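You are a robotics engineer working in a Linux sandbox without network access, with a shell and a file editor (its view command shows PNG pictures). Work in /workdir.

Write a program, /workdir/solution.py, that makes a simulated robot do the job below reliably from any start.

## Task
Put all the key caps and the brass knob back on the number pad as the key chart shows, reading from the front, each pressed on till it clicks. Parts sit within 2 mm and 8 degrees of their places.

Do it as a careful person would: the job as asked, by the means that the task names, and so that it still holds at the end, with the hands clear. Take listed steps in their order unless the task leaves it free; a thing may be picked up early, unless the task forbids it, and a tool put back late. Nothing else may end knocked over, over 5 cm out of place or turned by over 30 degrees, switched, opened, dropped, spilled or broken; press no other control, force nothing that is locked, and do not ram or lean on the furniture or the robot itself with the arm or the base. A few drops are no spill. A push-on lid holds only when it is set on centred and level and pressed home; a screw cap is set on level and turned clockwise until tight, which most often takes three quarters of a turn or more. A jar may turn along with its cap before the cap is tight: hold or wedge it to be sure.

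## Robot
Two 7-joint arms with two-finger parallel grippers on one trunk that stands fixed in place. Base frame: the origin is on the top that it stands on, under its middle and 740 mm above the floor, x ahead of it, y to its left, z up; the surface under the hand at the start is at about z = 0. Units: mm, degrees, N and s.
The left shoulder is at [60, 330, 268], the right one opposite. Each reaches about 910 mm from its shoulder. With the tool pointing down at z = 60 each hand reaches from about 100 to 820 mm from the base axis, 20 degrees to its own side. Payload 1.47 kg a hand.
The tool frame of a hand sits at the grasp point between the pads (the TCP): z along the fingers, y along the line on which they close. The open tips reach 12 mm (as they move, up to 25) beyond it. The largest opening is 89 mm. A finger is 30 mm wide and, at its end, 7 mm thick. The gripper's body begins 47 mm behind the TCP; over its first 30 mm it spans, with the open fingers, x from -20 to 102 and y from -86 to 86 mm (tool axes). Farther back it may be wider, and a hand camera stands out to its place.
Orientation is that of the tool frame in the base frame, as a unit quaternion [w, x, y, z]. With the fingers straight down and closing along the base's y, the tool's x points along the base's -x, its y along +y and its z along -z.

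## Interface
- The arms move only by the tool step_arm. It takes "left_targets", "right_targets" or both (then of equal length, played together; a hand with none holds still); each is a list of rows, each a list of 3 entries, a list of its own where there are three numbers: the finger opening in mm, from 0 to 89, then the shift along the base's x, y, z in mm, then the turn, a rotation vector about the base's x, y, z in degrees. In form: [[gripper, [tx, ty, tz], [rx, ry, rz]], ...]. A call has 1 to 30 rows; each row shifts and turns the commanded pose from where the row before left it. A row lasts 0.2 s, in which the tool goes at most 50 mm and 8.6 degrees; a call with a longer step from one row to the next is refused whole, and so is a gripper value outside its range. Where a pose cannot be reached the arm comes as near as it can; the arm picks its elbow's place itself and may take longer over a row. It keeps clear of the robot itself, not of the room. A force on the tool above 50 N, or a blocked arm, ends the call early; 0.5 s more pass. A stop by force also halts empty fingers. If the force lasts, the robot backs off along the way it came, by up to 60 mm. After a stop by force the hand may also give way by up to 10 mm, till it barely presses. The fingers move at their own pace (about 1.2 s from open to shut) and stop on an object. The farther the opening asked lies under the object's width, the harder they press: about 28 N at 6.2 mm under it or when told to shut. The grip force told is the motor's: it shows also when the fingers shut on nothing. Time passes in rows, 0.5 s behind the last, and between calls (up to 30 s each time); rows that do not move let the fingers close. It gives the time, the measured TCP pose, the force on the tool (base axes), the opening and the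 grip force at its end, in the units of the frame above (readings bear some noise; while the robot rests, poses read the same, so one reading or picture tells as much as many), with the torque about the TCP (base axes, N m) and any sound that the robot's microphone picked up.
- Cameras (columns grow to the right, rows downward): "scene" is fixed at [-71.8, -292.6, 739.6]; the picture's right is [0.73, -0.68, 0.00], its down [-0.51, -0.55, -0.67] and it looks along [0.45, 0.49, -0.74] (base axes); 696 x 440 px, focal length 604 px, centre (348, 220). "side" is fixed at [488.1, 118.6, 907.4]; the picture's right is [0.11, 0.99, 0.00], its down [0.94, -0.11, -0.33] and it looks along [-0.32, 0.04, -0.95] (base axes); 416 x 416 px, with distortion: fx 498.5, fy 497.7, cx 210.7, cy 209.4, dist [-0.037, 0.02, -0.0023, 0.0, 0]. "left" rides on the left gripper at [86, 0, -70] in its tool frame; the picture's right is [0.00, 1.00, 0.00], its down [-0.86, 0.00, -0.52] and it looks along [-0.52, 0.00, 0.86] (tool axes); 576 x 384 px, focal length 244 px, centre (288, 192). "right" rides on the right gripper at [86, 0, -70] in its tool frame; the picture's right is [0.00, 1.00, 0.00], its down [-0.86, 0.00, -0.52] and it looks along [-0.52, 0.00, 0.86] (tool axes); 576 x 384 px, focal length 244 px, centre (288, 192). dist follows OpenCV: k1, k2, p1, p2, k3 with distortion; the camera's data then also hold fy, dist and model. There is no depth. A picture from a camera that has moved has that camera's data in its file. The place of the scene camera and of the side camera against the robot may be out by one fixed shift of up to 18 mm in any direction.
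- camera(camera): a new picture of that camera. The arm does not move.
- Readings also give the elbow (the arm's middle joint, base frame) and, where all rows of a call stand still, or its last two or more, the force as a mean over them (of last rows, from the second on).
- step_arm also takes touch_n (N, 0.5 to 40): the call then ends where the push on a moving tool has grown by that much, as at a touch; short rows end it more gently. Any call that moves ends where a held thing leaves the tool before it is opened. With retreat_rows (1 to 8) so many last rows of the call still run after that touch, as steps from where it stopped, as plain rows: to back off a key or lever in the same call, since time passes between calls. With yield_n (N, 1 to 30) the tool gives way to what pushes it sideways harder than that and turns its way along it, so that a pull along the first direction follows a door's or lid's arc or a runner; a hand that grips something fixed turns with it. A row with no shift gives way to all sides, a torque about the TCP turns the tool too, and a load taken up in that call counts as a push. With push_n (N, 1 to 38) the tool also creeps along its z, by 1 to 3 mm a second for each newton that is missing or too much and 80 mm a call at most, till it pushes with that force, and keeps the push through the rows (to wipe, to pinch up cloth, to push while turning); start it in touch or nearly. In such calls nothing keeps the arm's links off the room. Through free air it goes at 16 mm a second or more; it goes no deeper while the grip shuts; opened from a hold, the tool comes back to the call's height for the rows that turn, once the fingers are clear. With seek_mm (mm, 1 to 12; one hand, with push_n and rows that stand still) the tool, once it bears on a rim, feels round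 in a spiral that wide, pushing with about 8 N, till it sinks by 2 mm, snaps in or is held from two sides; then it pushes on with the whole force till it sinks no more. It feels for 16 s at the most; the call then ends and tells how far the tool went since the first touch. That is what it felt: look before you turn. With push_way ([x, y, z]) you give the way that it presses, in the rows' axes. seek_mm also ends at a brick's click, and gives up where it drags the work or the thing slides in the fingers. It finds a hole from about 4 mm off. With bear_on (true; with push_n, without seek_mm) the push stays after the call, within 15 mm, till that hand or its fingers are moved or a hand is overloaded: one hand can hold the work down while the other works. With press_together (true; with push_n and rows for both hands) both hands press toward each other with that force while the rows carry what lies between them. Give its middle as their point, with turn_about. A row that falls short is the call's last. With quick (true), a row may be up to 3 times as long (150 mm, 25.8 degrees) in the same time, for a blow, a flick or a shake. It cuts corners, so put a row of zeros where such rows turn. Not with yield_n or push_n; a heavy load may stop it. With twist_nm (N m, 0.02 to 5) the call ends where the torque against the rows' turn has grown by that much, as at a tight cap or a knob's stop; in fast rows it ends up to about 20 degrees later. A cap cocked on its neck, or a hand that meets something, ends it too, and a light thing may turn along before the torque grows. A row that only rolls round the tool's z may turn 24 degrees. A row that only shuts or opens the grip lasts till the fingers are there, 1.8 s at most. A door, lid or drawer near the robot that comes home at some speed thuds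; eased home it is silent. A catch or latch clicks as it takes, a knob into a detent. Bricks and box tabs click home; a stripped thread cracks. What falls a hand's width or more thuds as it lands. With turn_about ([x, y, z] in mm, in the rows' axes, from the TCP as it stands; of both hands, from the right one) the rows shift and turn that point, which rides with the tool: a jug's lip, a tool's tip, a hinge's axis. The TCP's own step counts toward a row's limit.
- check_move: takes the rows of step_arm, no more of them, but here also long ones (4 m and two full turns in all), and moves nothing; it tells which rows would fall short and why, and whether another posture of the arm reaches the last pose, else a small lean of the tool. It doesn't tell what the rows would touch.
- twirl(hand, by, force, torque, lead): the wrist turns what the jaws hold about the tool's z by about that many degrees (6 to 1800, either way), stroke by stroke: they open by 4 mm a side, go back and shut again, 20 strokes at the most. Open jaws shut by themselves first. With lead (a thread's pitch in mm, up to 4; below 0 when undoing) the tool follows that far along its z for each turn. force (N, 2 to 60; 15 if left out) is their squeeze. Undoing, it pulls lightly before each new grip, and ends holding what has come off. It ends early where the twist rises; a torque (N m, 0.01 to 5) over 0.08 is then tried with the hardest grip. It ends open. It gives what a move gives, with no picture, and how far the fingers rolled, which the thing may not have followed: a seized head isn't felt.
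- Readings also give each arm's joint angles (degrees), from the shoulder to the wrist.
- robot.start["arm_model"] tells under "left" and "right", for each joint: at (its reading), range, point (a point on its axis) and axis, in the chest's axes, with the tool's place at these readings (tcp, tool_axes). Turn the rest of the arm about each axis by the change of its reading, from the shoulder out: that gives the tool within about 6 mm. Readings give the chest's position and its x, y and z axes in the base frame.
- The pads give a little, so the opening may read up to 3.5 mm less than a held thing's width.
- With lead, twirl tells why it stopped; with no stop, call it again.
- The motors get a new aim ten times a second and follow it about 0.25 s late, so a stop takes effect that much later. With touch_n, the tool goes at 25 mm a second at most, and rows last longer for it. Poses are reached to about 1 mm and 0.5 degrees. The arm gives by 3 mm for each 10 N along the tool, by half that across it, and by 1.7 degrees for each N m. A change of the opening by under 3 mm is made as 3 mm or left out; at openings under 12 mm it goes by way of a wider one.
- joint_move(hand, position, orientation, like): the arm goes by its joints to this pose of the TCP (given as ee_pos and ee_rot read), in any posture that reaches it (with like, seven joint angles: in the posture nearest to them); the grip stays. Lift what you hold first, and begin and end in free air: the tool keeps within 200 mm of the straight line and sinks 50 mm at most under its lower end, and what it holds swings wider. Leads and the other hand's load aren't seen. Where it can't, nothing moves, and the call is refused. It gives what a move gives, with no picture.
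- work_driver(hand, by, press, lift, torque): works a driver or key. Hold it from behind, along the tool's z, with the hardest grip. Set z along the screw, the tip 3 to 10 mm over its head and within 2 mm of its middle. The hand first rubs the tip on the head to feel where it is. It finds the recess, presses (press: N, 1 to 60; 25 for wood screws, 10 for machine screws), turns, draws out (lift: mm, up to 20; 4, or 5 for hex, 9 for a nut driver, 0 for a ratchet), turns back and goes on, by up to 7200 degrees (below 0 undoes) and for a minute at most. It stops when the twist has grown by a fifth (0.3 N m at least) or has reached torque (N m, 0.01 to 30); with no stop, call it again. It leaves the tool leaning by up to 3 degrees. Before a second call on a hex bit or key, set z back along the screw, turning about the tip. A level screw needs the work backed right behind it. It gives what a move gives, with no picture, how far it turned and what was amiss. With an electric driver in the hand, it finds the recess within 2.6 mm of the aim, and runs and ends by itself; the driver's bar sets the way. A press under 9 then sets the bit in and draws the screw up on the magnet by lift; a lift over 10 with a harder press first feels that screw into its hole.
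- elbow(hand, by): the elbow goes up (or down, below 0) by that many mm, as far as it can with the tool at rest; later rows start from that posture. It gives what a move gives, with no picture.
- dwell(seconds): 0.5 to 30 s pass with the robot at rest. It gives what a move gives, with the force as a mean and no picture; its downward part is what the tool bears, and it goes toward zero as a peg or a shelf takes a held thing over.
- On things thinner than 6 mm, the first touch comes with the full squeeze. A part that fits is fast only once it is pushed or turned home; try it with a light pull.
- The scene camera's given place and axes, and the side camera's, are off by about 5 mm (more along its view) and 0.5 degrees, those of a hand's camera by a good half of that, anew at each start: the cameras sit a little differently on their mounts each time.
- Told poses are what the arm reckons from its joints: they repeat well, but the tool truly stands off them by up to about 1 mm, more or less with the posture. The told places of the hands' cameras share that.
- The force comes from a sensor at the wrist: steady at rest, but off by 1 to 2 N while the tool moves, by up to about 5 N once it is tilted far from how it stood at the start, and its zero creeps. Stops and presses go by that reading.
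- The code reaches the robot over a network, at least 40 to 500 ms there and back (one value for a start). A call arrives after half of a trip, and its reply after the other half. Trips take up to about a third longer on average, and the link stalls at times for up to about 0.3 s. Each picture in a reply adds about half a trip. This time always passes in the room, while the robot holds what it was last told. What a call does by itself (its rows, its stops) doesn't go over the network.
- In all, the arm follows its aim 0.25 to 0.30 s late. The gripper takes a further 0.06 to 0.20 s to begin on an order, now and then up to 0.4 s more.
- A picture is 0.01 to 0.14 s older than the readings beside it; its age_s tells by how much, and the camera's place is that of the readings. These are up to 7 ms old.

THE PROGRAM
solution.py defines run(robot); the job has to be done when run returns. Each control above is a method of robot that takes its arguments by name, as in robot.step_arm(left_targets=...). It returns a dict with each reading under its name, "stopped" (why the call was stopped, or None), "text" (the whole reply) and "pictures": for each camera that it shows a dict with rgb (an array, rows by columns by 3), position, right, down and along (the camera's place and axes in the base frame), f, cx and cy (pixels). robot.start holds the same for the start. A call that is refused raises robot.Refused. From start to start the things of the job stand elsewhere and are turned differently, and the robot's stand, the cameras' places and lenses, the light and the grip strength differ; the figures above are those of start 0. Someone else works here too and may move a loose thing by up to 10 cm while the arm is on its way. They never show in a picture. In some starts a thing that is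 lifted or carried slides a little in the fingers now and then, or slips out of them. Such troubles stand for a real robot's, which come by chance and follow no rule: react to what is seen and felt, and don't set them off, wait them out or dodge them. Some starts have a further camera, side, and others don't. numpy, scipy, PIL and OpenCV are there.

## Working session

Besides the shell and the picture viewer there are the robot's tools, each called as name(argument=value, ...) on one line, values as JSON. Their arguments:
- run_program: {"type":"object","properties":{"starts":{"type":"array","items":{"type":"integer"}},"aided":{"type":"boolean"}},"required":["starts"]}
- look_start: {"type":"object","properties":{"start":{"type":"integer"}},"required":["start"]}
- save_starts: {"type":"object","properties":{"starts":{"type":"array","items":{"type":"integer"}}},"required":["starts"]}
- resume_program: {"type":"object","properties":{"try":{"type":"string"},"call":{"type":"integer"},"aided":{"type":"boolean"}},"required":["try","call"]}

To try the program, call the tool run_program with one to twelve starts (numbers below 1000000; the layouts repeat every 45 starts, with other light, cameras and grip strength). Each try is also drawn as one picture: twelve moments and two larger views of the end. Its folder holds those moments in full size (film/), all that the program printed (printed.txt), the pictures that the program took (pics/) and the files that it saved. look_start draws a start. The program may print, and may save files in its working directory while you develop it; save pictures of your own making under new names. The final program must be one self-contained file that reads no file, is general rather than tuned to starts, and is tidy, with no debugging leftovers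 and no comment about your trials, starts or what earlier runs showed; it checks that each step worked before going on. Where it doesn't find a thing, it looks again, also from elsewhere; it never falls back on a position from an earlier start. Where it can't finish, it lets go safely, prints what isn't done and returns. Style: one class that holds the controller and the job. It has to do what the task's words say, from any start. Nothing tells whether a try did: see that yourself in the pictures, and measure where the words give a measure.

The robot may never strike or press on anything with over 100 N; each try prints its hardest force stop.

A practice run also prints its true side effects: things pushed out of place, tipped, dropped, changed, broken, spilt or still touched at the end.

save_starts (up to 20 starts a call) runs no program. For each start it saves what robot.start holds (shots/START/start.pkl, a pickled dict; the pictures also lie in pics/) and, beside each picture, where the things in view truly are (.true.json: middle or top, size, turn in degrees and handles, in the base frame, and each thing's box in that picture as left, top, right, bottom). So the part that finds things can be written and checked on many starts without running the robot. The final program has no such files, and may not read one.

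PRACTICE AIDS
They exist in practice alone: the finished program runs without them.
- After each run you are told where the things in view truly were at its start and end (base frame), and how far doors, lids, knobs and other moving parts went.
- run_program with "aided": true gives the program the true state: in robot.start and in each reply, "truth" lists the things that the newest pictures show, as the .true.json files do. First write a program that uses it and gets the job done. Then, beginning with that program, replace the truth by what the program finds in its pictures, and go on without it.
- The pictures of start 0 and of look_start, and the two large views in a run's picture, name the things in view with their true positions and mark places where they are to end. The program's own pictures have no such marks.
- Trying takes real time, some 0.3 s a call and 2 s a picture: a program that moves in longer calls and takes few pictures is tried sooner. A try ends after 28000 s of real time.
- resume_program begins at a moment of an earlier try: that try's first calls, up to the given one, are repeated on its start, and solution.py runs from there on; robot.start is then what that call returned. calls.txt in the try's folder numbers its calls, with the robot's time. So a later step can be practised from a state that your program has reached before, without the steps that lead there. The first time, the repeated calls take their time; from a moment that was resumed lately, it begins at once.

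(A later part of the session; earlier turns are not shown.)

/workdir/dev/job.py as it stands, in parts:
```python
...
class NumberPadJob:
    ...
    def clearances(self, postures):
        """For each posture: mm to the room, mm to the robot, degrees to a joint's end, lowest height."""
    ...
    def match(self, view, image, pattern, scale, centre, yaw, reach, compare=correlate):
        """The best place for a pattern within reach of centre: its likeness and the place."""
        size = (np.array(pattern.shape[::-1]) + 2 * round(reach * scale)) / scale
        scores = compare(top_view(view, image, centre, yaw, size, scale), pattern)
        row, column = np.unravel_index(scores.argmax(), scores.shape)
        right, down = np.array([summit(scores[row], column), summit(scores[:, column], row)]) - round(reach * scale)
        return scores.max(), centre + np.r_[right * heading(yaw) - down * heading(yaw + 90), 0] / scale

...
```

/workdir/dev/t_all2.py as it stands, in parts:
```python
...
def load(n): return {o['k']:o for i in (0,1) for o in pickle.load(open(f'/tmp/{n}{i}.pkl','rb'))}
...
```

```bash
cd /workdir/dev; python - <<'E'
import re,glob,sys,pickle,numpy as np
from job import *
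np.set_printoptions(suppress=True,precision=0,linewidth=160)
for r in ('031_start72','034_start147'):
    d='/workdir/runs/'+r
    class F: start=pickle.load(open(d+'/start.pkl','rb'))
    j=NumberPadJob(F); st=pickle.load(open(d+'/states.pkl','rb')); j.__dict__.update(pickle.loads(st[max(st)]))
    for l in open(d+'/log.txt'):
        m=re.match(r'(\d+) (step_|joint) t (\S+) \[(.*?)\] F.* q \[(.*?)\].*cl \[(.*?)\]',l)
        if m:
            c=j.clearances(np.array(m[5].split(),float)[None])[0][0]
            if c<6 or 'leant' in l or 'blocked' in l: print(r,m[1],m[2],m[4],m[5],round(c),l.split('] [')[-1][:110].strip())
E
sed -n '/def edge_beyond/,/def find_mats/p' job.py
```

```text
031_start72 188 joint 292.3, 354.6, 104.8 -99  24 107 146 148 -46  -5 -3 188 joint t 267.9 [292.3, 354.6, 104.8] F [-0.2, -0.3, 0.3] op 0.0 20.6 q [-99  24 107 146 148 -46  -5] 3 cl [
031_start72 189 joint 250.8, 425.3, 105.5 -128   25  116  150  148  -46  -55 -9 'the left forearm leant on something, up to 59 N', 'hardest press of base, trunk or arm so far: 59 N', 'stops
031_start72 201 joint 233.0, 446.7, 106.6 -137   25  119  151  148  -46  106 -4 'hardest press of base, trunk or arm so far: 59 N', 'stops so far: 1']
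031_start72 202 step_ 232.6, 446.5, 86.3 -133   22  113  152  148  -41  106 -2 'hardest press of base, trunk or arm so far: 59 N', 'stops so far: 1']
031_start72 204 step_ 233.1, 445.7, 44.1 -115   16   93  154  147  -31  106 5 'hardest press of base, trunk or arm so far: 59 N', 'stops so far: 1']
031_start72 205 step_ 233.2, 445.7, 40.4 -113   16   91  154  146  -30  107 5 'hardest press of base, trunk or arm so far: 59 N', 'stops so far: 1', 'stopped in row 7 (left hand): touch']
031_start72 206 step_ 233.2, 445.5, 44.6 -116   16   94  154  147  -31  106 6 'hardest press of base, trunk or arm so far: 59 N', 'stops so far: 1']
031_start72 207 step_ 233.1, 445.4, 44.6 -116   16   94  154  147  -31  106 6 'hardest press of base, trunk or arm so far: 59 N', 'stops so far: 1']
031_start72 211 step_ 233.5, 445.7, 104.0 -138   24  119  151  149  -45  105 -2 'hardest press of base, trunk or arm so far: 59 N', 'stops so far: 1']
031_start72 212 joint 248.3, 418.7, 104.6 -128   25  118  152  148  -45  114 -8 'hardest press of base, trunk or arm so far: 59 N', 'stops so far: 1']
031_start72 213 joint 259.4, 389.4, 104.2 -122   24  119  151  150  -44  119 -4 'hardest press of base, trunk or arm so far: 59 N', 'stops so far: 1']
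031_start72 214 joint 265.1, 359.0, 104.3 -112   25  119  152  148  -45  129 -5 'hardest press of base, trunk or arm so far: 59 N', 'stops so far: 1']
031_start72 215 joint 266.4, 327.8, 104.7 -104   25  119  152  149  -45  136 1 'hardest press of base, trunk or arm so far: 59 N', 'stops so far: 1']
031_start72 249 step_ 265.1, 272.2, 79.8 -72  35 107 155 132 -48 -10 4 'hardest press of base, trunk or arm so far: 59 N', 'stops so far: 1']
031_start72 257 step_ 265.1, 271.7, 76.1 -71  35 106 155 131 -47 -10 5 'hardest press of base, trunk or arm so far: 59 N', 'stops so far: 1']
031_start72 260 step_ 265.2, 271.9, 105.9 -76  38 113 153 134 -54 -11 -9 'hardest press of base, trunk or arm so far: 59 N', 'stops so far: 1']
034_start147 696 joint 288.6, 146.1, 101.3  85 -32 -50 160 -33  47 -53 -11 'the left forearm leant on something, up to 35 N', 'hardest press of base, trunk or arm so far: 34 N', 'stops
    def edge_beyond(self, view, points, yaw, overhang, reach):
        """The nearest long straight edge on the desk beyond the points: its normal and its offset."""
        image = np.log(cv2.GaussianBlur(view["rgb"], (0, 0), 0.8) + 8)
        edges = []
        for angle in yaw + np.arange(-20, 21):
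            normal, along = heading(angle), heading(angle + 90)
            offsets = (points @ normal).max() + np.arange(0, reach, 2.0)
            span = np.linspace((points @ along).min() - overhang, (points @ along).max() + overhang, 80)
            grid = offsets[:, None, None] * normal + span[:, None] * along
            strip = sample(view, image, np.dstack([grid, np.zeros(grid.shape[:2])]))
            steps = strip[4:] - strip[:-4]
            visible = np.isfinite(steps[..., 0]).sum(1) > 20
            contrast = np.zeros(len(steps))
            contrast[visible] = np.linalg.norm(np.nanmedian(steps[visible], 1), axis=1)
            peaks = np.nonzero((contrast[1:-1] >= contrast[:-2]) & (contrast[1:-1] > contrast[2:]))[0] + 1
            edges += [(contrast[i], 2 * i, normal, offsets[i + 2]) for i in peaks if contrast[i] > 0.15]
        if not edges:
            return heading(yaw), (points @ heading(yaw)).max() + 25
        clear = min(0.45, 0.5 * max(edge[0] for edge in edges))
        nearest = min(edge[1] for edge in edges if edge[0] > clear)
        return max((edge for edge in edges if edge[1] < nearest + 16), key=lambda edge: edge[0])[2:]

    def read_room(self):
        """Finds the two mats, the wall beside them and the key chart that leans behind them; tells if they show."""
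        view = self.view_of(self.overview, self.mount)
        mats = sorted(self.mat_outlines(view), key=lambda outline: -outline[:, 1].mean())
        if len(mats) < 2:
            return False
        self.mats = mats[:2]
        wall, wall_offset = self.edge_beyond(view, mats[0], 90, 40, 200)
        ahead = np.degrees(np.arctan2(wall[1], wall[0])) - 90
        chart, chart_offset = self.edge_beyond(view, np.vstack(self.mats), ahead, -30, 150)
        self.ahead = ahead
        self.walls[1:] = [(np.r_[wall, 0], wall_offset - 10), (np.r_[0.866 * chart, -0.5], 0.866 * (chart_offset - 5))]
        return True

    def find_mats(self):
```

```bash
cd /workdir && ls dev && wc -l dev/job.py solution.py && python dev/lint.py && grep -n "def " dev/job.py
```

```text
__pycache__
a.png
b.png
ba.py
body.py
body2.py
brief.py
build.py
desk.py
driver.py
drv_drop.py
drv_rec.py
drv_rec2.py
ed.py
edgefit.py
ends.py
est.py
exp_miss.py
falls.py
finals.py
geo.py
hand.py
harness.py
job.py
job_v1.py
job_v2.py
job_v3.py
job_v4.py
job_v5.py
job_v6.py
job_v7.py
job_v8.py
kin.py
legends.pkl
lg.sh
lib.py
lint.py
m0.png
m1.png
mkcases.py
mont.py
pack.py
pics.py
pics2shots.py
plan.py
plan2.py
room.py
seeks.py
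show.py
solution_v8.py
stems.py
t_all.py
t_all2.py
t_bias.py
t_bias2.py
t_col.py
t_cov.py
t_det.py
t_enter.py
t_fall.py
t_hand.py
t_held.py
t_knob.py
t_list.py
t_neg.py
t_null.py
t_reach.py
t_reach2.py
t_recall.py
t_room.py
t_route.py
t_seat.py
t_shaft.py
t_sk.py
t_slide.py
t_srch.py
t_wall.py
tmpl.py
tmpl2.py
truth.py
  1552 dev/job.py
  1539 solution.py
  3091 total
undefined attrs set() unused {'run'}
undefined set() unused {'run', 'PITCH'}
lines 1552 long [992, 1100, 1246]
140:def turn(axis, degrees):
144:def facing(yaw, lean=0.0):
149:def heading(yaw):
153:def tip_reach(opening):
158:def wrap(degrees):
162:def project(view, points):
167:def unproject(view, pixels, height):
172:def in_sight(view, points, margin):
179:def sample(view, image, points):
185:def top_view(view, image, centre, yaw, size, scale):
192:def has_colour(rgb, name):
198:def correlate(image, pattern):
202:def correlate_shaded(image, pattern):
215:def summit(values, index):
224:    def __init__(self, robot):
251:    def position(self):
255:    def rotation(self):
259:    def joints(self):
264:    def read_arm_model(self):
284:    def forward(self, postures):
296:    def inverse(self, position, rotation, postures, keep_wrist):
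310:    def postures_for(self, position, rotation):
324:    def clearances(self, postures):
336:    def strain(self, postures, slack):
345:    def plan(self, rotation, *stops, slack=0.0, after=None):
357:    def way_length(self, *postures):
362:    def route(self, goal, berth, slope):
371:        def is_clear(a, b):
378:        def shortened(way):
404:    def slide(self, position=None, rotation=None, opening=None, step=30.0, rest=0, **options):
431:    def approach(self, position, rotation=None, step=30.0):
436:    def feel_down(self, reach, force=1.5):
442:    def sink_to(self, height):
450:    def swing_to(self, posture, position=None, rotation=None):
467:    def rise(self, height=TRAVEL_Z):
471:    def try_travel(self, position, rotation, posture):
483:    def travel(self, position, rotation, posture):
487:    def park_right_arm(self):
498:    def view_of(self, picture, mount):
507:    def snapshot(self):
512:    def look(self):
515:    def face(self, spot, yaws=range(0, 360, 45), beyond=28):
532:    def mat_outlines(self, view):
544:    def edge_beyond(self, view, points, yaw, overhang, reach):
566:    def read_room(self):
580:    def find_mats(self):
589:    def widen_mats(self, view):
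597:    def read_tint(self, view):
611:    def read_legends(self):
616:    def pattern(self, name, scale, blur, margin):
633:    def match(self, view, image, pattern, scale, centre, yaw, reach, compare=correlate):
641:    def fit_cap(self, view, name, centre, yaw, reach=2.0, play=9):
654:    def fit_shaded(self, view, name, centre, yaw, reach):
663:    def fit_knob(self, view, centre, reach):
675:    def looks_like(self, view, name, centre, yaw):
679:    def legend_guesses(self, view, centre, size):
704:    def blobs(self, view, name, centre, size):
718:    def parts_in(self, view, spot, size):
737:    def solid(self, name):
766:    def seated_tops(self, view):
777:    def with_cues(self, view, name):
800:    def solid_likeness(self, view, solid, centres, turns, sharp):
805:        def pixels(points):
809:        def read(image, places):
835:    def fit_solid(self, views, name, spot, reach):
845:        def likeness(centres, turns, sharp):
889:    def relief(self, spots, besides):
904:    def red_spots(self, view):
919:    def on_pad(self, places, height, pad=None):
926:    def is_over_pad(self, point):
929:    def match_stems(self, view):
942:    def find_pad(self):
951:    def calibrate(self):
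980:        def misfit(guess):
994:    def measure_pad(self, view):
1017:        def misfit(pad):
1027:    def off_mats(self, spot):
1031:    def spots_round_mats(self, margin):
1037:    def note_parts(self, view, spot, size):
1050:    def survey(self):
1068:    def look_round(self, spot):
1078:    def examine(self, name, spot, *reaches):
1086:    def seek(self, name):
1114:    def height_of(self, name):
1117:    def seat_of(self, name):
1120:    def top_in_grip(self, name, turned):
1124:    def lowest_tips(self, name, spot, rotation, opening):
1131:    def fingers_are_free(self, name, grip):
1136:    def pick_stops(self, place, yaw, grip):
1141:    def pad_stops(self, name, yaw):
1146:    def choose_grip(self, name):
1165:    def possible_holds(self, name, centre, axes):
1198:    def choose_hold(self, name, centre, axes):
1212:    def holds_something(self):
1215:    def check_hold(self, name, grip):
1220:    def grasp(self, name, grip):
1250:    def sight_held(self, view, name, grip, held, reach):
1261:    def follow_held(self, view, name, grip, held):
1272:    def has_neighbour(self, name):
1278:    def lower_onto_stem(self, name, grip, held):
1302:    def sight_on_seat(self, view, name, top):
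1314:    def skew_on_stem(self, name):
1323:    def press_home(self, name):
1344:    def go_to_pad(self, name, yaws):
1353:    def set_on(self, name, grip, held):
1366:    def rests_on_stem(self, name, centre, axes):
1372:    def let_go(self):
1378:    def put_down(self, name, lean=0):
1408:    def comes_free(self):
1421:    def relay(self, name, hold, posture):
1445:    def attempt(self, name, *manner):
1460:    def refit(self, name, may_move_it):
1484:    def get_ready(self):
1491:    def refit_all(self):
1502:    def inspect(self):
1513:    def withdraw(self):
1520:    def insist(self, step):
1529:    def run(self):
1551:def run(robot):
```

```bash
cd /workdir && sed -n 1,60p dev/job.py | cut -c1-130 && echo ... && sed -n 222,530p dev/job.py
```

```text
"""Puts the key caps and the brass knob back on the number pad, with the left arm and its camera."""
import base64
import zlib
from collections import Counter, namedtuple
from contextlib import contextmanager
from itertools import product

import cv2
import numpy as np
from scipy.optimize import least_squares
from scipy.spatial import ConvexHull
from scipy.spatial.transform import Rotation

# The key chart: row from the back and column from the left of each key's switch.
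CHART = {
    "lock": (0, 0), "divide": (0, 1), "times": (0, 2), "minus": (0, 3),
    "seven": (1, 0), "eight": (1, 1), "nine": (1, 2), "plus": (1.5, 3),
    "four": (2, 0), "five": (2, 1), "six": (2, 2),
    "one": (3, 0), "two": (3, 1), "three": (3, 2), "enter": (3.5, 3),
    "zero": (4, 0.5), "dot": (4, 2),
}
PITCH = 19.05
# Places on the pad: x to its back, y to its left.
SEATS = {name: np.array([2 - row, 1.5 - column]) * PITCH for name, (row, column) in CHART.items()}
SHAFT = np.array([65.1, -28.6])
# Where a held part is tried on its stem, one after the other: mm along the tool's x and y.
FEELERS = [(0, 0), (1.3, 0), (-1.3, 0), (0, 1.3), (0, -1.3), (2, 1.2), (2, -1.2), (-2, 1.2), (-2, -1.2)]
KNOB = "knob"
DARK_CAPS = ("lock", "divide", "times", "minus", "plus")
# A part's top face: mm along its legend and across it. A cap's foot is larger by SKIRT.
TOPS = {name: (14.8, 14.8) for name in CHART}
TOPS.update({"zero": (33.8, 14.8), "plus": (14.8, 33.8), "enter": (14.8, 33.8), KNOB: (19.4, 19.4)})
SKIRT = 3.2
# A part's colour: lowest and highest hue in degrees, lowest and highest saturation.
COLOURS = {name: (0, 360, 0, 0.22) if name in DARK_CAPS else (12, 80, 0.055, 0.32) for name in CHART}
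COLOURS.update({"enter": (8, 36, 0.45, 1), KNOB: (34, 66, 0.38, 1)})
# A cap's shades of grey: its top, its legend and what surrounds the top.
SHADES = {name: (0.3, 1, 0.3) if name in DARK_CAPS else (1, 0.15, 0.65) for name in CHART}
SHADES["enter"] = (1, 0.6, 0.75)
# Least likeness to its pattern at which a part counts as seen.
LIKENESS = {name: 0.89 for name in CHART}
LIKENESS.update({"enter": 0.66, "lock": 0.85, KNOB: 0.87})

# The caps' legends in the chart's order, one below the other, 14 mm square (plus: 32 mm high):
# 2.5 pixels a millimetre, ink from 0 to 7, packed with zlib.
LEGENDS = """
eNrtXImW3CgMtA7w///x6gB8IdQvnc0kM+2X9CRjNcYYSqWS8Lb9zAMZ7RNCCyh7kbO848KkVhaTihuKFRBsgKBNI1OzKaXIaTGBWmGjnTeqRb8nf6m1
UrDor3FTE1STnYFrQdLm3UTPq0nprey0oZyGWqD1Rc24megpNUe5yDCxHtTaWxkmfDWRO9cu70xFTukAaJ+OCxX5pGrfrIULHRcqbTwBxqd+yF//Af3U
9zyAnvPs9issj/un2yTEgt4Y6yRClulEbJPruFA1Ey6I+oeoiDXwuSE0E5CnszHJ9zd54HyxaH2xtuSMzTQqha4zHPunNOKtFOLzkoDKSAQks9X7Iv9l
+e/5Sto8g3RQ78juS8YF+Hqp2Y/vMzUwuyMYgBCDVt33sm6H9z1pRRqpWSNiwkkjNe1JrVkjRa7zbk8ErPaCSxN6pZFas0bkduDtRva8kewBygrMHqCi
B/4kd06CcfcDHwP7OK7DqC5XXXP7NDd9f1wwO74HQGE2Y3TeJTa07zUzqYtW3Ccor1CqwLO1wraE3AR5hpkgMFnVKfrHDDOB/QGX/qhpNiLK0ZpFYYyI
pLdS4nUN3YQgGnvuXZHrwPQqo7/6j0lnDDgqS5cLi/H0posOC6A+RhAo2nmGydo2+jOSbs3u2iZ8M1nxuZcmQ2oizIa+CRuA6Uhecex2lBshazhW+0ed
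4JhyxuNoTdL2OX5qrJu4xkZdLscTPp4mNTd5tIKnQzuCP4un/ORJ9wuMbOue83Q8CPTfxche6Ad35mHHdP5fhmbuIXVo1EGoy4+cqAswYKRrHXdo+JmR
O4kts8gkjQpdW8oCx6Sv+EIjWcincXDJe5LcjgbT6Zik0Vp+naY0JiF53pUXxi01QWb+HxeYhSHrWMRNVBwjdMlVDjDnAofuBhoDo/Bd3IgklhBEUsF3
CGnI4n1UXNP14VZC1S9am6l3OExgkxaBxOS4UjfBYUJqcr4B6iak3m60In0Z6uDQS3sUZv+WP18cXaZgajFSFLX0Sae0YI+VD5W1WHXzeDFx9wzhUjlW
iCo1EGFPYqKCEyfLFtsqWgl2GmMJ8y7TwPJAMUP3hQWbwF5qFHwa4OoSiPFBb5ou/Q5vaAEzNNjewqRmrRxoSRFYgU4CnfU6OtEDUIenTGCh/IEE/iYD
MC41DyJ8b4HhlonVhiayrBdLyU0UmojCvjaTaybg2hfDIM1CxCbSD1XiF62ADopaZYKQNpSqSn9N7J0AGRCvJJo27WzBxpPOJiaXhUyvC8kedtnDBdtJ
VMimXljTUI/0YrTURisxeqhiNNgFR/zGmoFY8DdtyuAwzgmQj24hjpmOyWTiRXhFhvw5c0qGYiY6pkpMZ7GxZQgfoydrxOOXBSd237gvMxgGZLWucMyX
7C/jGGgcfs67wQQ2jLUYLbHpS48FZRlwNDJmJrL0Nby/JBzVy6Nmg40pqbmcv5qQnzeC5BfCGx3Elh7VKyiBMgp3hbMGO5Y4FfqlvaC50oDOwVzSDJ71
wSo3/MbZ68/xOT7HBYs4oy8K7plJmrM3k+03mNR3TJpiZerLXLyClugqHpXMxCvcbxLwUzJSk/0kIovJQ45uKQu7kB/4lLZu8SDE6ko+dLX+jgfw0mSo
...

class NumberPadJob:
    def __init__(self, robot):
        self.robot = robot
        self.state = robot.start
        self.aim, self.aim_rot = self.position, self.rotation
        self.opening = self.state["left_opening"]
        self.clicks = 0
        self.mount = np.zeros(6)
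        self.camera_readings = []
        self.overview = robot.start["pictures"]["left"]
        self.ahead = 0.0
        self.walls = []
        self.mats = []
        self.pad = None
        self.tint = np.ones(3, np.float32)
        self.patterns = {}
        self.loose = {}
        self.fallen = {}
        self.seated = set()
        self.last_seen = {}
        self.tried = Counter()
        self.random = np.random.default_rng(0)
        self.read_legends()
        self.read_arm_model()

    # ---------------------------------------------------------------- readings

    @property
    def position(self):
        return np.array(self.state["left_ee_pos"])

    @property
    def rotation(self):
        return Rotation.from_quat(np.roll(self.state["left_ee_rot"], -1)).as_matrix()

    @property
    def joints(self):
        return np.array(self.state["left_joint angles"])

    # ---------------------------------------------------------------- arm model and planning

    def read_arm_model(self):
        model = self.state["arm_model"]["left"]
        chest, origin = np.array(self.state["chest axes"]), np.array(self.state["chest position"])
        self.limits = np.array(model["range"])
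        self.pivots = model["point"] @ chest + origin
        self.axes = model["axis"] @ chest
        self.axes /= np.linalg.norm(self.axes, axis=1, keepdims=True)
        self.tcp = model["tcp"] @ chest + origin
        self.tool = Rotation.from_matrix((model["tool_axes"] @ chest).T).as_matrix()
        stretched = self.forward(-np.array([model["at"]]))
        self.tcp, self.tool, self.pivots, self.axes = (part[0] for part in stretched[:4])
        balls = [(6, radius, *(self.tcp + self.tool @ (x, side * y, z)))
                 for radius, (x, y, z) in HAND_OUTLINE for side in (-1, 1)]
        for link, radius, line in ARM_OUTLINE:
            for a, b in zip(line, line[1:]):
                count = 2 + int(np.linalg.norm(np.subtract(a, b)) // 40)
                balls += [(link, radius, *(self.pivots[0] + point)) for point in np.linspace(a, b, count)]
        balls = np.unique(np.round(balls), axis=0)
        self.ball_link, self.ball_radius, self.ball_centre = balls[:, 0].astype(int), balls[:, 1], balls[:, 2:]

    def forward(self, postures):
        """For each posture: TCP, tool axes, and each joint's pivot, axis, link turn and link shift."""
        rot, shift = np.tile(np.eye(3), (len(postures), 1, 1)), np.zeros((len(postures), 3))
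        links = []
        for pivot, axis, angle in zip(self.pivots, self.axes, np.radians(postures).T[:, :, None, None]):
            cross = np.cross(np.eye(3), axis)
            moved = rot @ pivot + shift
            rot = rot @ (np.eye(3) + np.sin(angle) * cross + (1 - np.cos(angle)) * (cross @ cross))
            shift = moved - rot @ pivot
            links.append((moved, rot @ axis, rot, shift))
        return (rot @ self.tcp + shift, rot @ self.tool, *(np.stack(part, 1) for part in zip(*links)))

    def inverse(self, position, rotation, postures, keep_wrist):
        """Draws the postures to a tool pose; also tells which of them got there."""
        postures = np.array(postures, float)
        for _ in range(25 if keep_wrist else 12):
            tcp, tool, pivots, axes, _, _ = self.forward(postures)
            miss = np.c_[(position - tcp) / 300, Rotation.from_matrix(rotation @ tool.transpose(0, 2, 1)).as_rotvec()]
            jacobian = np.concatenate([np.cross(axes, tcp[:, None] - pivots) / 300, axes], 2)
            if keep_wrist:
                jacobian[:, 4] = 0
            normal = jacobian.transpose(0, 2, 1) @ jacobian + 1e-4 * np.eye(6)
            step = (jacobian @ np.linalg.solve(normal, miss[..., None]))[..., 0]
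            postures += np.degrees(step / np.maximum(1, np.abs(step).max(1, keepdims=True) / 0.4))
        return postures, np.abs(miss).max(1) < 2e-3

    def postures_for(self, position, rotation):
        """The arm's postures for a tool pose, all round the roll of the forearm."""
        away = position - self.pivots[0]
        bearing = -np.degrees(np.arctan2(away[1], away[0]))
        seeds = np.array([[bearing - twist, 10, twist, 140, roll, bend, 0]
                          for roll in range(-160, 161, 10) for bend in (-35, 35) for twist in (-50, 50)], float)
        offset = rotation @ self.forward(seeds)[1].transpose(0, 2, 1)
        seeds[:, 6] = np.degrees(np.arctan2(offset[:, 1, 0], offset[:, 0, 0]))
        postures, reached = self.inverse(position, rotation, seeds, keep_wrist=True)
        postures = postures[reached]
        postures = np.vstack([postures, postures * [1, -1, 1, 1, 1, 1, 1] + [180, 0, 180, 0, 0, 0, 0]])
        postures[:, ::2] = wrap(postures[:, ::2])
        return postures[np.unique(np.round(postures / 3), axis=0, return_index=True)[1]]

    def clearances(self, postures):
        """For each posture: mm to the room, mm to the robot, degrees to a joint's end, lowest height."""
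        _, _, _, _, rots, shifts = self.forward(postures)
        link, radius = self.ball_link, self.ball_radius
        balls = np.einsum("nbij,bj->nbi", rots[:, link], self.ball_centre) + shifts[:, link]
        outer, inner, far = link > 1, link <= 1, link >= 5
        room = np.min([(offset - balls @ normal - radius)[:, outer].min(1) for normal, offset in self.walls], 0)
        gaps = np.linalg.norm(balls[:, inner, None] - balls[:, None, far], axis=3) - radius[inner, None] - radius[far]
        mast = (np.linalg.norm(balls[..., :2], axis=2) - radius).min(1) - 40
        ends = np.minimum(postures - self.limits[:, 0], self.limits[:, 1] - postures).min(1)
        return room, np.minimum(gaps.min((1, 2)) - 20, mast), ends, (balls[..., 2] - radius)[:, outer].min(1)

    def strain(self, postures, slack):
        """How cramped each posture is, with so many mm more kept from the room; infinite where it is not safe."""
        room, body, ends, _ = self.clearances(postures)
        room = room - slack
        elbow = self.forward(postures)[2][:, 3, 2]
        lack = np.maximum(0, [1 - room / 40, 1 - body / 25, 1 - ends / 30, 1 - np.abs(postures[:, 1]) / 12,
                              (520 - elbow) / 200])
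        return np.where((room > 6) & (body > 4) & (ends > 10), [4, 1, 2, 0.3, 0.6] @ lack ** 2, np.inf)

    def plan(self, rotation, *stops, slack=0.0, after=None):
        """The best posture at the first stop from which the tool can slide to the others, and its cost."""
        first = postures = self.postures_for(stops[0], rotation)
        if not len(first):
            return np.inf, None
        cost = self.strain(first, slack)
        for stop in stops[1:]:
            postures, reached = self.inverse(stop, rotation, postures, keep_wrist=False)
            cost = np.where(reached, np.maximum(cost, self.strain(postures, slack)), np.inf)
        cost += np.abs(first - (self.joints if after is None else after)) @ [1, 1, 1, 1, 1.5, 1.5, 0.3] / 1000
        return cost.min(), first[cost.argmin()] if np.isfinite(cost.min()) else None

    def way_length(self, *postures):
        """How far the TCP travels in straight joint moves through the postures."""
        way = np.vstack([np.linspace(a, b, 16) for a, b in zip(postures, postures[1:])])
        return np.linalg.norm(np.diff(self.forward(way)[0], axis=0), axis=1).sum()

    def route(self, goal, berth, slope):
        """Postures that lead to the goal in straight joint moves, clear of the room and so many mm off the robot.

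        From an end that is more cramped than that, the way has to open up by slope for each degree moved.
        """
        start, random = self.joints, self.random
        ends = np.array([start, goal])
        at_ends = np.transpose(self.clearances(ends)) - [3, 3, 3, 1]

        def is_clear(a, b):
            way = np.linspace(a, b, 3 + int(np.abs(a - b).max() / 4))
            moved = np.abs(way[:, None] - ends)[..., :6].max(2, keepdims=True)
            least = np.minimum([20, berth, 8, TRAVEL_FLOOR], (at_ends + slope * moved).min(1))
            tilt = self.forward(way)[1][:, 2, 2].max()
            return tilt < -0.3 and (np.transpose(self.clearances(way)) > least).all()

        def shortened(way):
            for index in random.integers(1, len(way) - 1, 250):
                before, after, via = way[index - 1], way[index + 1], way[index] + random.normal(0, 8, 7)
                shorter = self.way_length(before, via, after) < self.way_length(before, way[index], after)
                if shorter and is_clear(before, via) and is_clear(via, after):
                    way[index] = via
            return way

        if is_clear(start, goal):
            return [goal]
        trees = [[[start]], [[goal]]]
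        for spread in np.repeat([10, 20, 30, 45, 60], 12):
            vias = start + random.random((40, 1)) * (goal - start) + random.normal(0, spread, (40, 7))
            vias = vias[(np.array(self.clearances(vias)).T > [30, berth + 8, 15, 90]).all(1)]
            for via in vias[:12]:
                branches = (tree[:1] + tree[:0:-1][:3] for tree in trees)
                ways = [next((way for way in ways if is_clear(way[-1], via)), None) for ways in branches]
                if ways[0] and ways[1]:
                    return shortened(ways[0] + [via] + ways[1][::-1])[1:]
                for tree, way in zip(trees, ways):
                    if way:
                        tree.append(way + [via])
        return []

    # ---------------------------------------------------------------- motion

    def slide(self, position=None, rotation=None, opening=None, step=30.0, rest=0, **options):
        """Moves the tool straight. Tells whether it was stopped on the way."""
        position = self.aim if position is None else np.array(position, float)
        rotation = self.aim_rot if rotation is None else rotation
        self.opening = self.opening if opening is None else float(opening)
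        shift = position - self.aim
        swing = Rotation.from_matrix(rotation @ self.aim_rot.T).as_rotvec(degrees=True)
        count = int(np.clip(np.ceil(max(np.linalg.norm(shift) / step, np.linalg.norm(swing) / 6)), 1, 30 - rest))
        rows = [[self.opening, (shift / count).tolist(), (swing / count).tolist()]] * count
        rows += [[self.opening, [0, 0, 0], [0, 0, 0]]] * rest
        self.state = self.robot.step_arm(left_targets=rows, **options)
        self.clicks += "snap" in self.state["text"]
        short = np.linalg.norm(position - self.position) > 5 + np.linalg.norm(self.state["left_wrist_force"]) / 2
        if "out of reach" in self.state["text"] or short and not self.state["stopped"]:
            self.aim, self.aim_rot = self.position, self.rotation
            raise Setback("a pose was out of reach")
        if not self.state["stopped"]:
            self.aim, self.aim_rot = position, rotation
        elif "as much as was asked" in self.state["text"]:
            done = (self.position - self.aim) @ shift / max(shift @ shift, 1e-6)
            self.aim = self.aim + done * shift
            self.aim_rot = Rotation.from_rotvec(np.clip(done, 0, 1) * swing, degrees=True).as_matrix() @ self.aim_rot
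        else:
            self.aim, self.aim_rot = self.position, self.rotation
            raise Setback(self.state["stopped"])
        return bool(self.state["stopped"])

    def approach(self, position, rotation=None, step=30.0):
        """Moves through what should be free air, ready to stop at a touch."""
        if self.slide(position, rotation, step=step, touch_n=5):
            raise Setback("something stands in the way")

    def feel_down(self, reach, force=1.5):
        """Lowers the tool till it bears lightly on something. Gives its height there."""
        if not self.slide(self.aim - reach * UP, step=0.6, touch_n=force):
            raise Setback("nothing was felt below the fingers")
        return self.position[2]

    def sink_to(self, height):
        """Lowers the tool till it reads near the height; the joints move in jumps of a millimetre."""
        for _ in range(4):
            miss = height - self.position[2]
            if abs(miss) < 0.62:
                break
            self.approach(self.aim + miss * UP, step=1.0)

    def swing_to(self, posture, position=None, rotation=None):
        """Moves by the joints, in shorter stages where a long one is refused. Tells whether the arm went there."""
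        if position is None:
            position, rotation = (part[0] for part in self.forward(posture[None])[:2])
        quaternion = np.roll(Rotation.from_matrix(rotation).as_quat(), 1)
        try:
            self.state = self.robot.joint_move(hand="left", position=position.tolist(),
                                               orientation=quaternion.tolist(), like=posture.tolist())
        except self.robot.Refused:
            long = np.abs(posture - self.joints).max() > 14
            return long and self.swing_to((posture + self.joints) / 2) and self.swing_to(posture, position, rotation)
        self.aim, self.aim_rot = position, rotation
        if self.state["stopped"]:
            self.aim, self.aim_rot = self.position, self.rotation
            raise Setback(self.state["stopped"])
        return np.abs(posture - self.joints).max() < 30

    def rise(self, height=TRAVEL_Z):
        if self.position[2] < height - 8:
            self.slide(np.r_[self.aim[:2], height])

    def try_travel(self, position, rotation, posture):
        """Goes through free air to a tool pose in the given posture. Tells whether there was a way."""
        self.rise()
        for berth, slope in [(22, 0.2), (36, 0.4), (12, 0)] if posture is not None else []:
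            stages, longest = [self.joints], STAGE_LADEN if self.holds_something() else STAGE
            for via in self.route(posture, berth, slope):
                count = max(self.way_length(stages[-1], via) / longest, *np.abs(via - stages[-1]) / STAGE_TURNS)
                stages.extend(np.linspace(stages[-1], via, 2 + int(count))[1:])
            if len(stages) > 1 and all(map(self.swing_to, stages[1:-1])) and self.swing_to(posture, position, rotation):
                return True
        return False

    def travel(self, position, rotation, posture):
        if not self.try_travel(position, rotation, posture):
            raise Setback("there is no clear way for the arm")

    def park_right_arm(self):
        here = np.array(self.state["right_ee_pos"])
        lift = np.array([0, 0, max(0.0, 340 - here[2])])
        across = np.r_[np.array([340, -340]) - here[:2], 0]
        opening = self.state["right_opening"]
        rows = [[opening, (lift / 3).tolist(), [0, 0, 0]]] * 3 + [[opening, (across / 15).tolist(), [0, 0, 0]]] * 15
        self.state = self.robot.step_arm(right_targets=rows)
        self.walls.append((np.array([0.0, -1.0, 0.0]), -self.state["right_ee_pos"][1] - 90))

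    # ---------------------------------------------------------------- pictures

    def view_of(self, picture, mount):
        """A picture with its camera, shifted and turned on its mount."""
        axes = np.array([picture["right"], picture["down"], picture["along"]])
        rgb = picture["rgb"] / self.tint
        return {"rgb": rgb, "grey": rgb.mean(2), "f": picture["f"],
                "centre": np.array([picture["cx"], picture["cy"]]),
                "position": picture["position"] + mount[:3] @ axes,
                "axes": Rotation.from_rotvec(mount[3:], degrees=True).as_matrix() @ axes}

    def snapshot(self):
        self.state = {**self.state, **self.robot.camera(camera="left")}
        self.clicks += "snap" in self.state["text"]
        return self.state["pictures"]["left"]

    def look(self):
        return self.view_of(self.snapshot(), self.mount)

    def face(self, spot, yaws=range(0, 360, 45), beyond=28):
        """Brings the empty hand's camera over a spot on the desk. Tells whether there was room for that."""
        for height in (TRAVEL_Z, 150.0, 210.0):
            options = []
            for yaw in yaws:
                position = np.r_[spot + beyond * heading(yaw), height]
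                cost, posture = self.plan(facing(yaw), position)
                options.append((cost, position, facing(yaw), posture))
            for cost, *pose in sorted(options, key=lambda option: option[0])[:2]:
                if cost < 3 and self.try_travel(*pose):
                    if self.opening:
                        self.slide(opening=0, rest=2)
                    return True
        return False

    # ---------------------------------------------------------------- the room
```

```bash
cd /workdir && sed -n 1205,1552p dev/job.py
```

```text
                if cost + strain < best:
                    best, choice = cost + strain, (hold, posture)
        print("  ", name, "hold", choice and np.round([*choice[0][:2], *choice[0][2], *choice[0][3:]]), round(best, 2))
        return choice

    # ---------------------------------------------------------------- handling a part

    def holds_something(self):
        return self.state["left_opening"] > self.opening + 3 and self.state["left_grasp_force"] > 5

    def check_hold(self, name, grip):
        width = self.top_in_grip(name, grip.turn)[1] + SKIRT / 2
        if not self.holds_something() or abs(self.state["left_opening"] - width) > 3:
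            raise Setback("it is not in the fingers as it should be")

    def grasp(self, name, grip):
        """Looks at the part again, feels for its top and grips it. Gives where the top is, in the tool's axes."""
        _, expected, expected_yaw = self.loose.pop(name)
        width = self.top_in_grip(name, grip.turn)[1]
        rotation, above, outlook, low = self.pick_stops(expected, expected_yaw, grip)
        self.travel(above, rotation, self.plan(rotation, above, outlook, low)[1])
        self.slide(outlook, opening=0)
        view = self.look()
        self.note_parts(view, expected[:2], 70)
        if name not in self.loose:
            raise Setback("it is no longer where it was seen")
        _, place, yaw = self.loose[name]
        moved = np.linalg.norm(place - expected) > 8 or abs(wrap(yaw - expected_yaw)) > 15
        if moved or not self.fingers_are_free(name, grip):
            raise Setback("it does not lie as it was seen")
        del self.loose[name]
        rotation = facing(yaw + grip.turn)
        touch = place - rotation @ (grip.offset, 0, tip_reach(0))
        self.approach(touch + 3.5 * UP, rotation)
        top = place[2] + self.feel_down(10.5) - touch[2]
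        place = unproject(view, project(view, place[None]), top)[0]
        level = place - rotation @ (grip.offset, 0, tip_reach(width))
        self.slide(np.r_[level[:2], self.aim[2] + 4.5])
        self.slide(opening=width + 10, rest=1)
        self.sink_to(level[2] - self.height_of(name) + 5)
        self.slide(opening=width - 6, rest=2)
        print("   top", round(top, 2), "depth", round(level[2] - self.position[2], 2), "opening", self.state["left_opening"], np.round((place - self.position) @ self.rotation, 1))
        self.check_hold(name, grip)
        return (place - self.position) @ self.rotation

    def sight_held(self, view, name, grip, held, reach):
        """How clearly and where the held part's top shows, in the tool's axes, if it is no deeper in the fingers."""
        self.camera_readings.append(np.vstack([view["position"] - self.position, view["axes"]]) @ self.rotation @ DOWN)
        camera = np.mean(self.camera_readings, 0)
        local = dict(view, position=camera[0] - DOWN @ held, axes=camera[1:])
        if name == KNOB:
            score, shift, _ = self.fit_knob(local, np.zeros(3), reach)
        else:
            score, shift = self.fit_shaded(local, name, -LEGEND_DEPTH * UP, -grip.turn, reach)
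        return score, held + DOWN @ np.r_[shift[:2], 0]

    def follow_held(self, view, name, grip, held):
        """Where the held part is now. If it shows well away from where it was, it has slid along the fingers."""
        sights = self.sight_held(view, name, grip, held, 1.5), self.sight_held(view, name, grip, held + (4, 0, 0), 3.5)
        score, seen = max(sights, key=lambda sight: sight[0] - 0.012 * np.linalg.norm(sight[1] - held))
        print("   held", round(score, 2), np.round(seen - held, 1)[:2])
        if score < LIKENESS[name] - 0.17 or abs(seen[1] - held[1]) > 2:
            raise Setback("it has shifted in the fingers")
        camera = (view["position"] - self.position) @ self.rotation
        slid = camera + (seen - camera) * (held[0] - camera[0]) / (seen[0] - camera[0])
        return slid if slid[2] - held[2] > 0.9 else seen

    def has_neighbour(self, name):
        """Whether a seated cap stands so near the part's seat that the fingers come to rest on it."""
        gaps = (np.abs(self.seat_of(name) - self.seat_of(other)) - np.add(TOPS[name], TOPS[other])[::-1] / 2
                for other in self.seated)
        return any(gap.max() < 7 for gap in gaps)

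    def lower_onto_stem(self, name, grip, held):
        """Lowers the held part till its stem is felt in the socket or, between seated caps, till it is just over it."""
        perch = self.on_pad(self.seat_of(name), (SHAFT_TOP if name == KNOB else STEM_TOP) + self.height_of(name))
        hemmed_in = name != KNOB and self.has_neighbour(name)
        force, enough = (6.0, 2.6) if name == KNOB else (2.2, 1.4)
        drift = np.zeros(3)
        for count, shift in enumerate([(0, 0)] * 6 if hemmed_in else FEELERS):
            landing = perch + self.rotation @ (np.r_[shift, 0] - held) - drift
            hover = max(landing[2], hemmed_in * (SEATED_TOP + tip_reach(self.state["left_opening"]))) + 5
            self.slide(np.r_[landing[:2], self.aim[2]])
            self.slide(np.r_[landing[:2], hover], touch_n=4)
            self.feel_down(15, force)
            print("   sunk", np.round(self.position + self.rotation @ held - perch, 1), round(self.position[2], 1))
            if (self.position + self.rotation @ held - perch)[2] < -enough:
                return
            held = self.follow_held(self.look(), name, grip, held)
            miss = self.position + self.rotation @ held - perch
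            on_neighbours = hemmed_in and self.position[2] < hover - 2
            if miss[2] < -enough or on_neighbours and np.linalg.norm(miss[:2]) < 0.6 + 0.1 * count:
                return
            drift[:2] = 0.7 * hemmed_in * (self.position - landing)[:2]
            self.slide(np.r_[self.aim[:2], self.position[2] + 6])
        raise Setback("it did not go onto its stem")

    def sight_on_seat(self, view, name, top):
        """By how many mm and degrees a part is off its place on the pad; infinitely far if it does not show there."""
        expected, square = self.on_pad(self.seat_of(name), top), self.pad[3] - 90
        if name == KNOB:
            score, place, skew = self.fit_knob(view, expected, 5)
        else:
            score, place = self.fit_shaded(view, name, expected, square, 5)
            skew = wrap(self.fit_cap(view, name, place, square, play=12)[2] - square)
            score = max(score, self.fit_shaded(view, name, place, square + skew, 1)[0])
        print("   sits", name, round(score, 2), np.round((place - expected) @ turn("z", self.pad[3]), 1)[:2], round(skew, 1))
        return np.linalg.norm(place - expected) if score > LIKENESS[name] - 0.12 else np.inf, skew

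    def skew_on_stem(self, name):
        """Looks at the part that was left on its stem. Gives by how many degrees it is turned from square."""
        self.rise(76)
        self.slide(self.on_pad(self.seat_of(name), 76) - 25 * self.aim_rot[:, 0], opening=0, rest=2)
        offset, skew = self.sight_on_seat(self.look(), name, RESTING_TOP)
        if offset > 3 and not self.clicks:
            raise Setback("it did not stay on its stem")
        return skew

    def press_home(self, name):
        """Turns the part on its stem square under the shut fingers and presses on it, ever harder, till it clicks."""
        skew = self.skew_on_stem(name)
        touch = self.on_pad(self.seat_of(name), RESTING_TOP + tip_reach(0))
        self.slide(np.r_[touch[:2], self.aim[2]])
        self.slide(touch + 2.5 * UP, touch_n=5)
        if abs(skew) > 4.5 and not self.clicks:
            self.feel_down(8)
            self.slide(rotation=turn("z", -skew) @ self.aim_rot, rest=2)
        for depth in (10, 13, 16, 19) if name == KNOB else (5, 8, 11, 14, 17):
            spare = np.clip(HARDEST_PRESS - self.state["left_wrist_force"][2], 1, HARDEST_PRESS)
            at_limit = self.slide(touch - depth * UP, step=0.45, touch_n=float(spare))
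            print("   press", depth, round(touch[2] - self.position[2], 2), self.clicks, self.state["left_wrist_force"][2])
            if self.clicks:
                self.seated.add(name)
                self.fallen.pop(name, None)
                return
            if at_limit:
                break
        raise Setback("it did not click")

    def go_to_pad(self, name, yaws):
        """Brings the tool over the pad, at that of the yaws from which a part's seat is reached best."""
        ways = [(*self.plan(*self.pad_stops(name, yaw)), yaw) for yaw in yaws]
        _, posture, yaw = min(ways, key=lambda way: way[0])
        rotation, above, outlook, *_ = self.pad_stops(name, yaw)
        self.travel(above, rotation, posture)
        self.slide(outlook)
        self.clicks = 0

    def set_on(self, name, grip, held):
        """Carries the gripped part to the pad and leaves it on its stem."""
        score, seen = self.sight_held(self.look(), name, grip, held, 3)
        print("   held", round(score, 2), np.round(seen - held, 1)[:2])
        if score < LIKENESS[name] - 0.17:
            raise Setback("it does not show in the fingers as it should")
        self.go_to_pad(name, [grip.seat_yaw])
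        self.check_hold(name, grip)
        view = self.look()
        self.measure_pad(view)
        self.lower_onto_stem(name, grip, self.follow_held(view, name, grip, seen))
        self.slide(opening=self.state["left_opening"] + 6, rest=2)

    def rests_on_stem(self, name, centre, axes):
        """Whether a part in that pose sits on its own stem, the right way round."""
        square = name == KNOB or axes[:2, 0] @ heading(self.pad[3] - 90) > 0.95
        seat = self.on_pad(self.seat_of(name), RESTING_TOP - self.height_of(name) / 2)
        return square and axes[2, 2] > 0.97 and np.linalg.norm(centre - seat) < 3

    def let_go(self):
        """Lowers the held part till it bears on something, and leaves it there."""
        self.feel_down(self.aim[2] - 15)
        self.slide(opening=self.state["left_opening"] + 10, rest=2)
        self.rise()

    def put_down(self, name, lean=0):
        """Sets the held part down on a clear spot of a mat, where the hand can also lean the other way to take it."""
        spots = self.pad[:2] + np.mgrid[-96:97:8, -240:241:8].reshape(2, -1).T
        around = np.array([away * heading(yaw) for away in (8, 16, 23, 30, 37) for yaw in range(0, 360, 20)])
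        heights = self.relief(spots[:, None] + around, name)
        clutter = np.where(heights > MAT_TOP, 1, 0.3 * (heights < MAT_TOP)) @ (30 / np.linalg.norm(around, axis=1)) ** 3
        ranks = np.argsort(clutter + np.linalg.norm(spots - self.pad[:2] + (0, 20), axis=1) / 40)
        passed = []
        for spot in spots[ranks[clutter[ranks] < 25]]:
            if any(np.linalg.norm(spot - other) < 20 for other in passed):
                continue
            passed.append(spot)
            ways = []
            for yaw in self.pad[3] + np.arange(0, 360, 90):
                rotation = facing(yaw, lean)
                low = np.r_[spot, MAT_TOP + 8] - rotation[:, 2] * tip_reach(self.opening)
                cost, posture = self.plan(rotation, np.r_[low[:2], TRAVEL_Z], low)
                hemmed_in = self.lowest_tips(name, spot, facing(yaw), self.state["left_opening"] + 12) > MAT_TOP + 3
                if lean:
                    cost += min(2, self.plan(facing(yaw, 40 if lean < 0 else -20), low, after=posture)[0])
                ways.append((cost + 3 * hemmed_in, posture, rotation, low))
            cost, posture, rotation, low = min(ways, key=lambda way: way[0])
            if cost < 3:
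                self.travel(np.r_[low[:2], TRAVEL_Z], rotation, posture)
                if not self.slide(low + 14 * UP, touch_n=4):
                    self.let_go()
                    self.fallen[name] = np.r_[spot, MAT_TOP + 12] + self.solid(name).corners
                    return
        raise Setback("there is no clear spot to set it down")

    def comes_free(self):
        """Pulls lightly on what the fingers hold. Lets it go if it is fast."""
        self.slide(rest=2)
        height, unladen = self.aim[2], self.state["left_wrist_force"][2]
        for _ in range(2):
            self.slide(self.aim + 2.5 * UP, step=1.5, rest=3)
            print("   pull", round(unladen - self.state["left_wrist_force"][2], 1))
            if unladen - self.state["left_wrist_force"][2] > 1.4 and self.state["left_wrist_force"][2] < -1.0:
                self.slide(np.r_[self.aim[:2], height], step=1.0)
                self.slide(opening=self.state["left_opening"] + 6, rest=2)
                return False
        return True

    def relay(self, name, hold, posture):
        """Takes a part however it lies and sets it down on a mat, as nearly upright as the hand can lean."""
        self.travel(np.r_[hold.position[:2], TRAVEL_Z], facing(hold.yaw, hold.lean), posture)
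        self.slide(opening=hold.opening)
        self.approach(hold.position + 18 * UP)
        if self.slide(hold.position, step=0.8, touch_n=2.5):
            print("   touched", (self.position - hold.position).round(1))
            if self.position[2] > hold.position[2] + 3:
                raise Setback("the fingers did not get down beside it")
            self.slide(self.aim + 1.5 * UP)
        self.loose.pop(name, None)
        self.fallen.pop(name, None)
        self.slide(opening=hold.width - SKIRT - 6, rest=2)
        if not self.holds_something():
            self.slide(opening=hold.opening, rest=2)
            raise Setback("the fingers shut on nothing")
        if self.comes_free():
            self.put_down(name, hold.last_lean)
        elif np.linalg.norm((self.last_seen[name] - self.on_pad(self.seat_of(name), 0))[:2]) < 3:
            self.seated.add(name)
        else:
            raise Setback("what the fingers took is not loose")

    @contextmanager
    def attempt(self, name, *manner):
        """Weighs against that manner of handling the part, more so after a setback, and leaves the hand empty."""
        self.tried[(name, *manner)] += 0.25
        try:
            yield
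        except Setback as setback:
            print(f"{name}: {setback}")
            self.tried[(name, *manner)] += 0.75
            if self.holds_something():
                self.put_down(name)
        finally:
            self.last_seen[name] = self.position + self.rotation[:, 2] * tip_reach(0)
            if self.holds_something():
                self.let_go()

    def refit(self, name, may_move_it):
        """One attempt at a part. Tells whether another is worth making now."""
        grip = name in self.loose and self.choose_grip(name)
        pose = not grip and (may_move_it or name not in self.loose) and self.seek(name)
        if pose and name in self.loose:
            grip = self.choose_grip(name)
        if grip:
            with self.attempt(name, grip.turn):
                self.set_on(name, grip, self.grasp(name, grip))
                self.press_home(name)
        elif pose and self.rests_on_stem(name, *pose) and self.tried[name, "as it rests"] < 2:
            with self.attempt(name, "as it rests"):
                self.go_to_pad(name, self.pad[3] + np.arange(0, 360, 90))
                self.press_home(name)
        elif pose and (way := self.choose_hold(name, *pose)):
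            hold, posture = way
            with self.attempt(name, round(hold.yaw % 360 / 45), hold.lean):
                self.relay(name, hold, posture)
        else:
            return False
        return True

    # ---------------------------------------------------------------- the job

    def get_ready(self):
        """Finds the mats, the pad and the parts."""
        self.find_mats()
        self.find_pad()
        self.calibrate()
        self.survey()

    def refit_all(self):
        """Goes over the parts several times. Those that are hard to get at wait till the others are out of the way."""
        for lap in range(4):
            for name in ORDER:
                for _ in range(7):
                    try:
                        if name in self.seated or not self.refit(name, may_move_it=lap > 0):
                            break
                    except Setback as setback:
                        print(f"{name}: {setback}")

    def inspect(self):
        """Looks the pad over from several sides. Gives the parts that clicked but do not show square on their seats."""
        doubtful = set(self.seated)
        for yaw in self.pad[3] + np.array([0, 180, 90, 270]):
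            if doubtful and self.face(self.on_pad((10, 0), 0)[:2], [yaw], beyond=45):
                view = self.look()
                self.measure_pad(view)
                sights = {name: self.sight_on_seat(view, name, SEATED_TOP) for name in doubtful}
                doubtful = {name for name, (offset, skew) in sights.items() if offset > 2 or abs(skew) > 8}
        return doubtful

    def withdraw(self):
        """Leaves the hand empty and well above the desk."""
        if self.holds_something():
            self.let_go()
        high = np.r_[self.aim[:2], max(self.aim[2], 190)]
        self.try_travel(high, self.aim_rot, self.plan(self.aim_rot, high)[1])

    def insist(self, step):
        """Runs a step, again after a setback, and gives its result."""
        for _ in range(2):
            try:
                return step()
            except Setback as setback:
                print(f"Once more, since {setback}")
        return step()

    def run(self):
        doubtful = set()
        try:
            self.park_right_arm()
            self.insist(self.get_ready)
            self.refit_all()
            doubtful = self.insist(self.inspect)
        except Setback as setback:
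            print(f"Stopped, since {setback}")
        try:
            self.insist(self.withdraw)
        except Setback as setback:
            print(f"The hand could not withdraw, since {setback}")
        missing = [name for name in ORDER if name not in self.seated]
        if missing:
            print("Not put back:", ", ".join(missing))
        if doubtful:
            print("Clicked, but not seen in place:", ", ".join(sorted(doubtful)))
        if not missing and not doubtful:
            print("All the key caps and the knob are on the pad, and each has clicked.")


def run(robot):
    NumberPadJob(robot).run()
```

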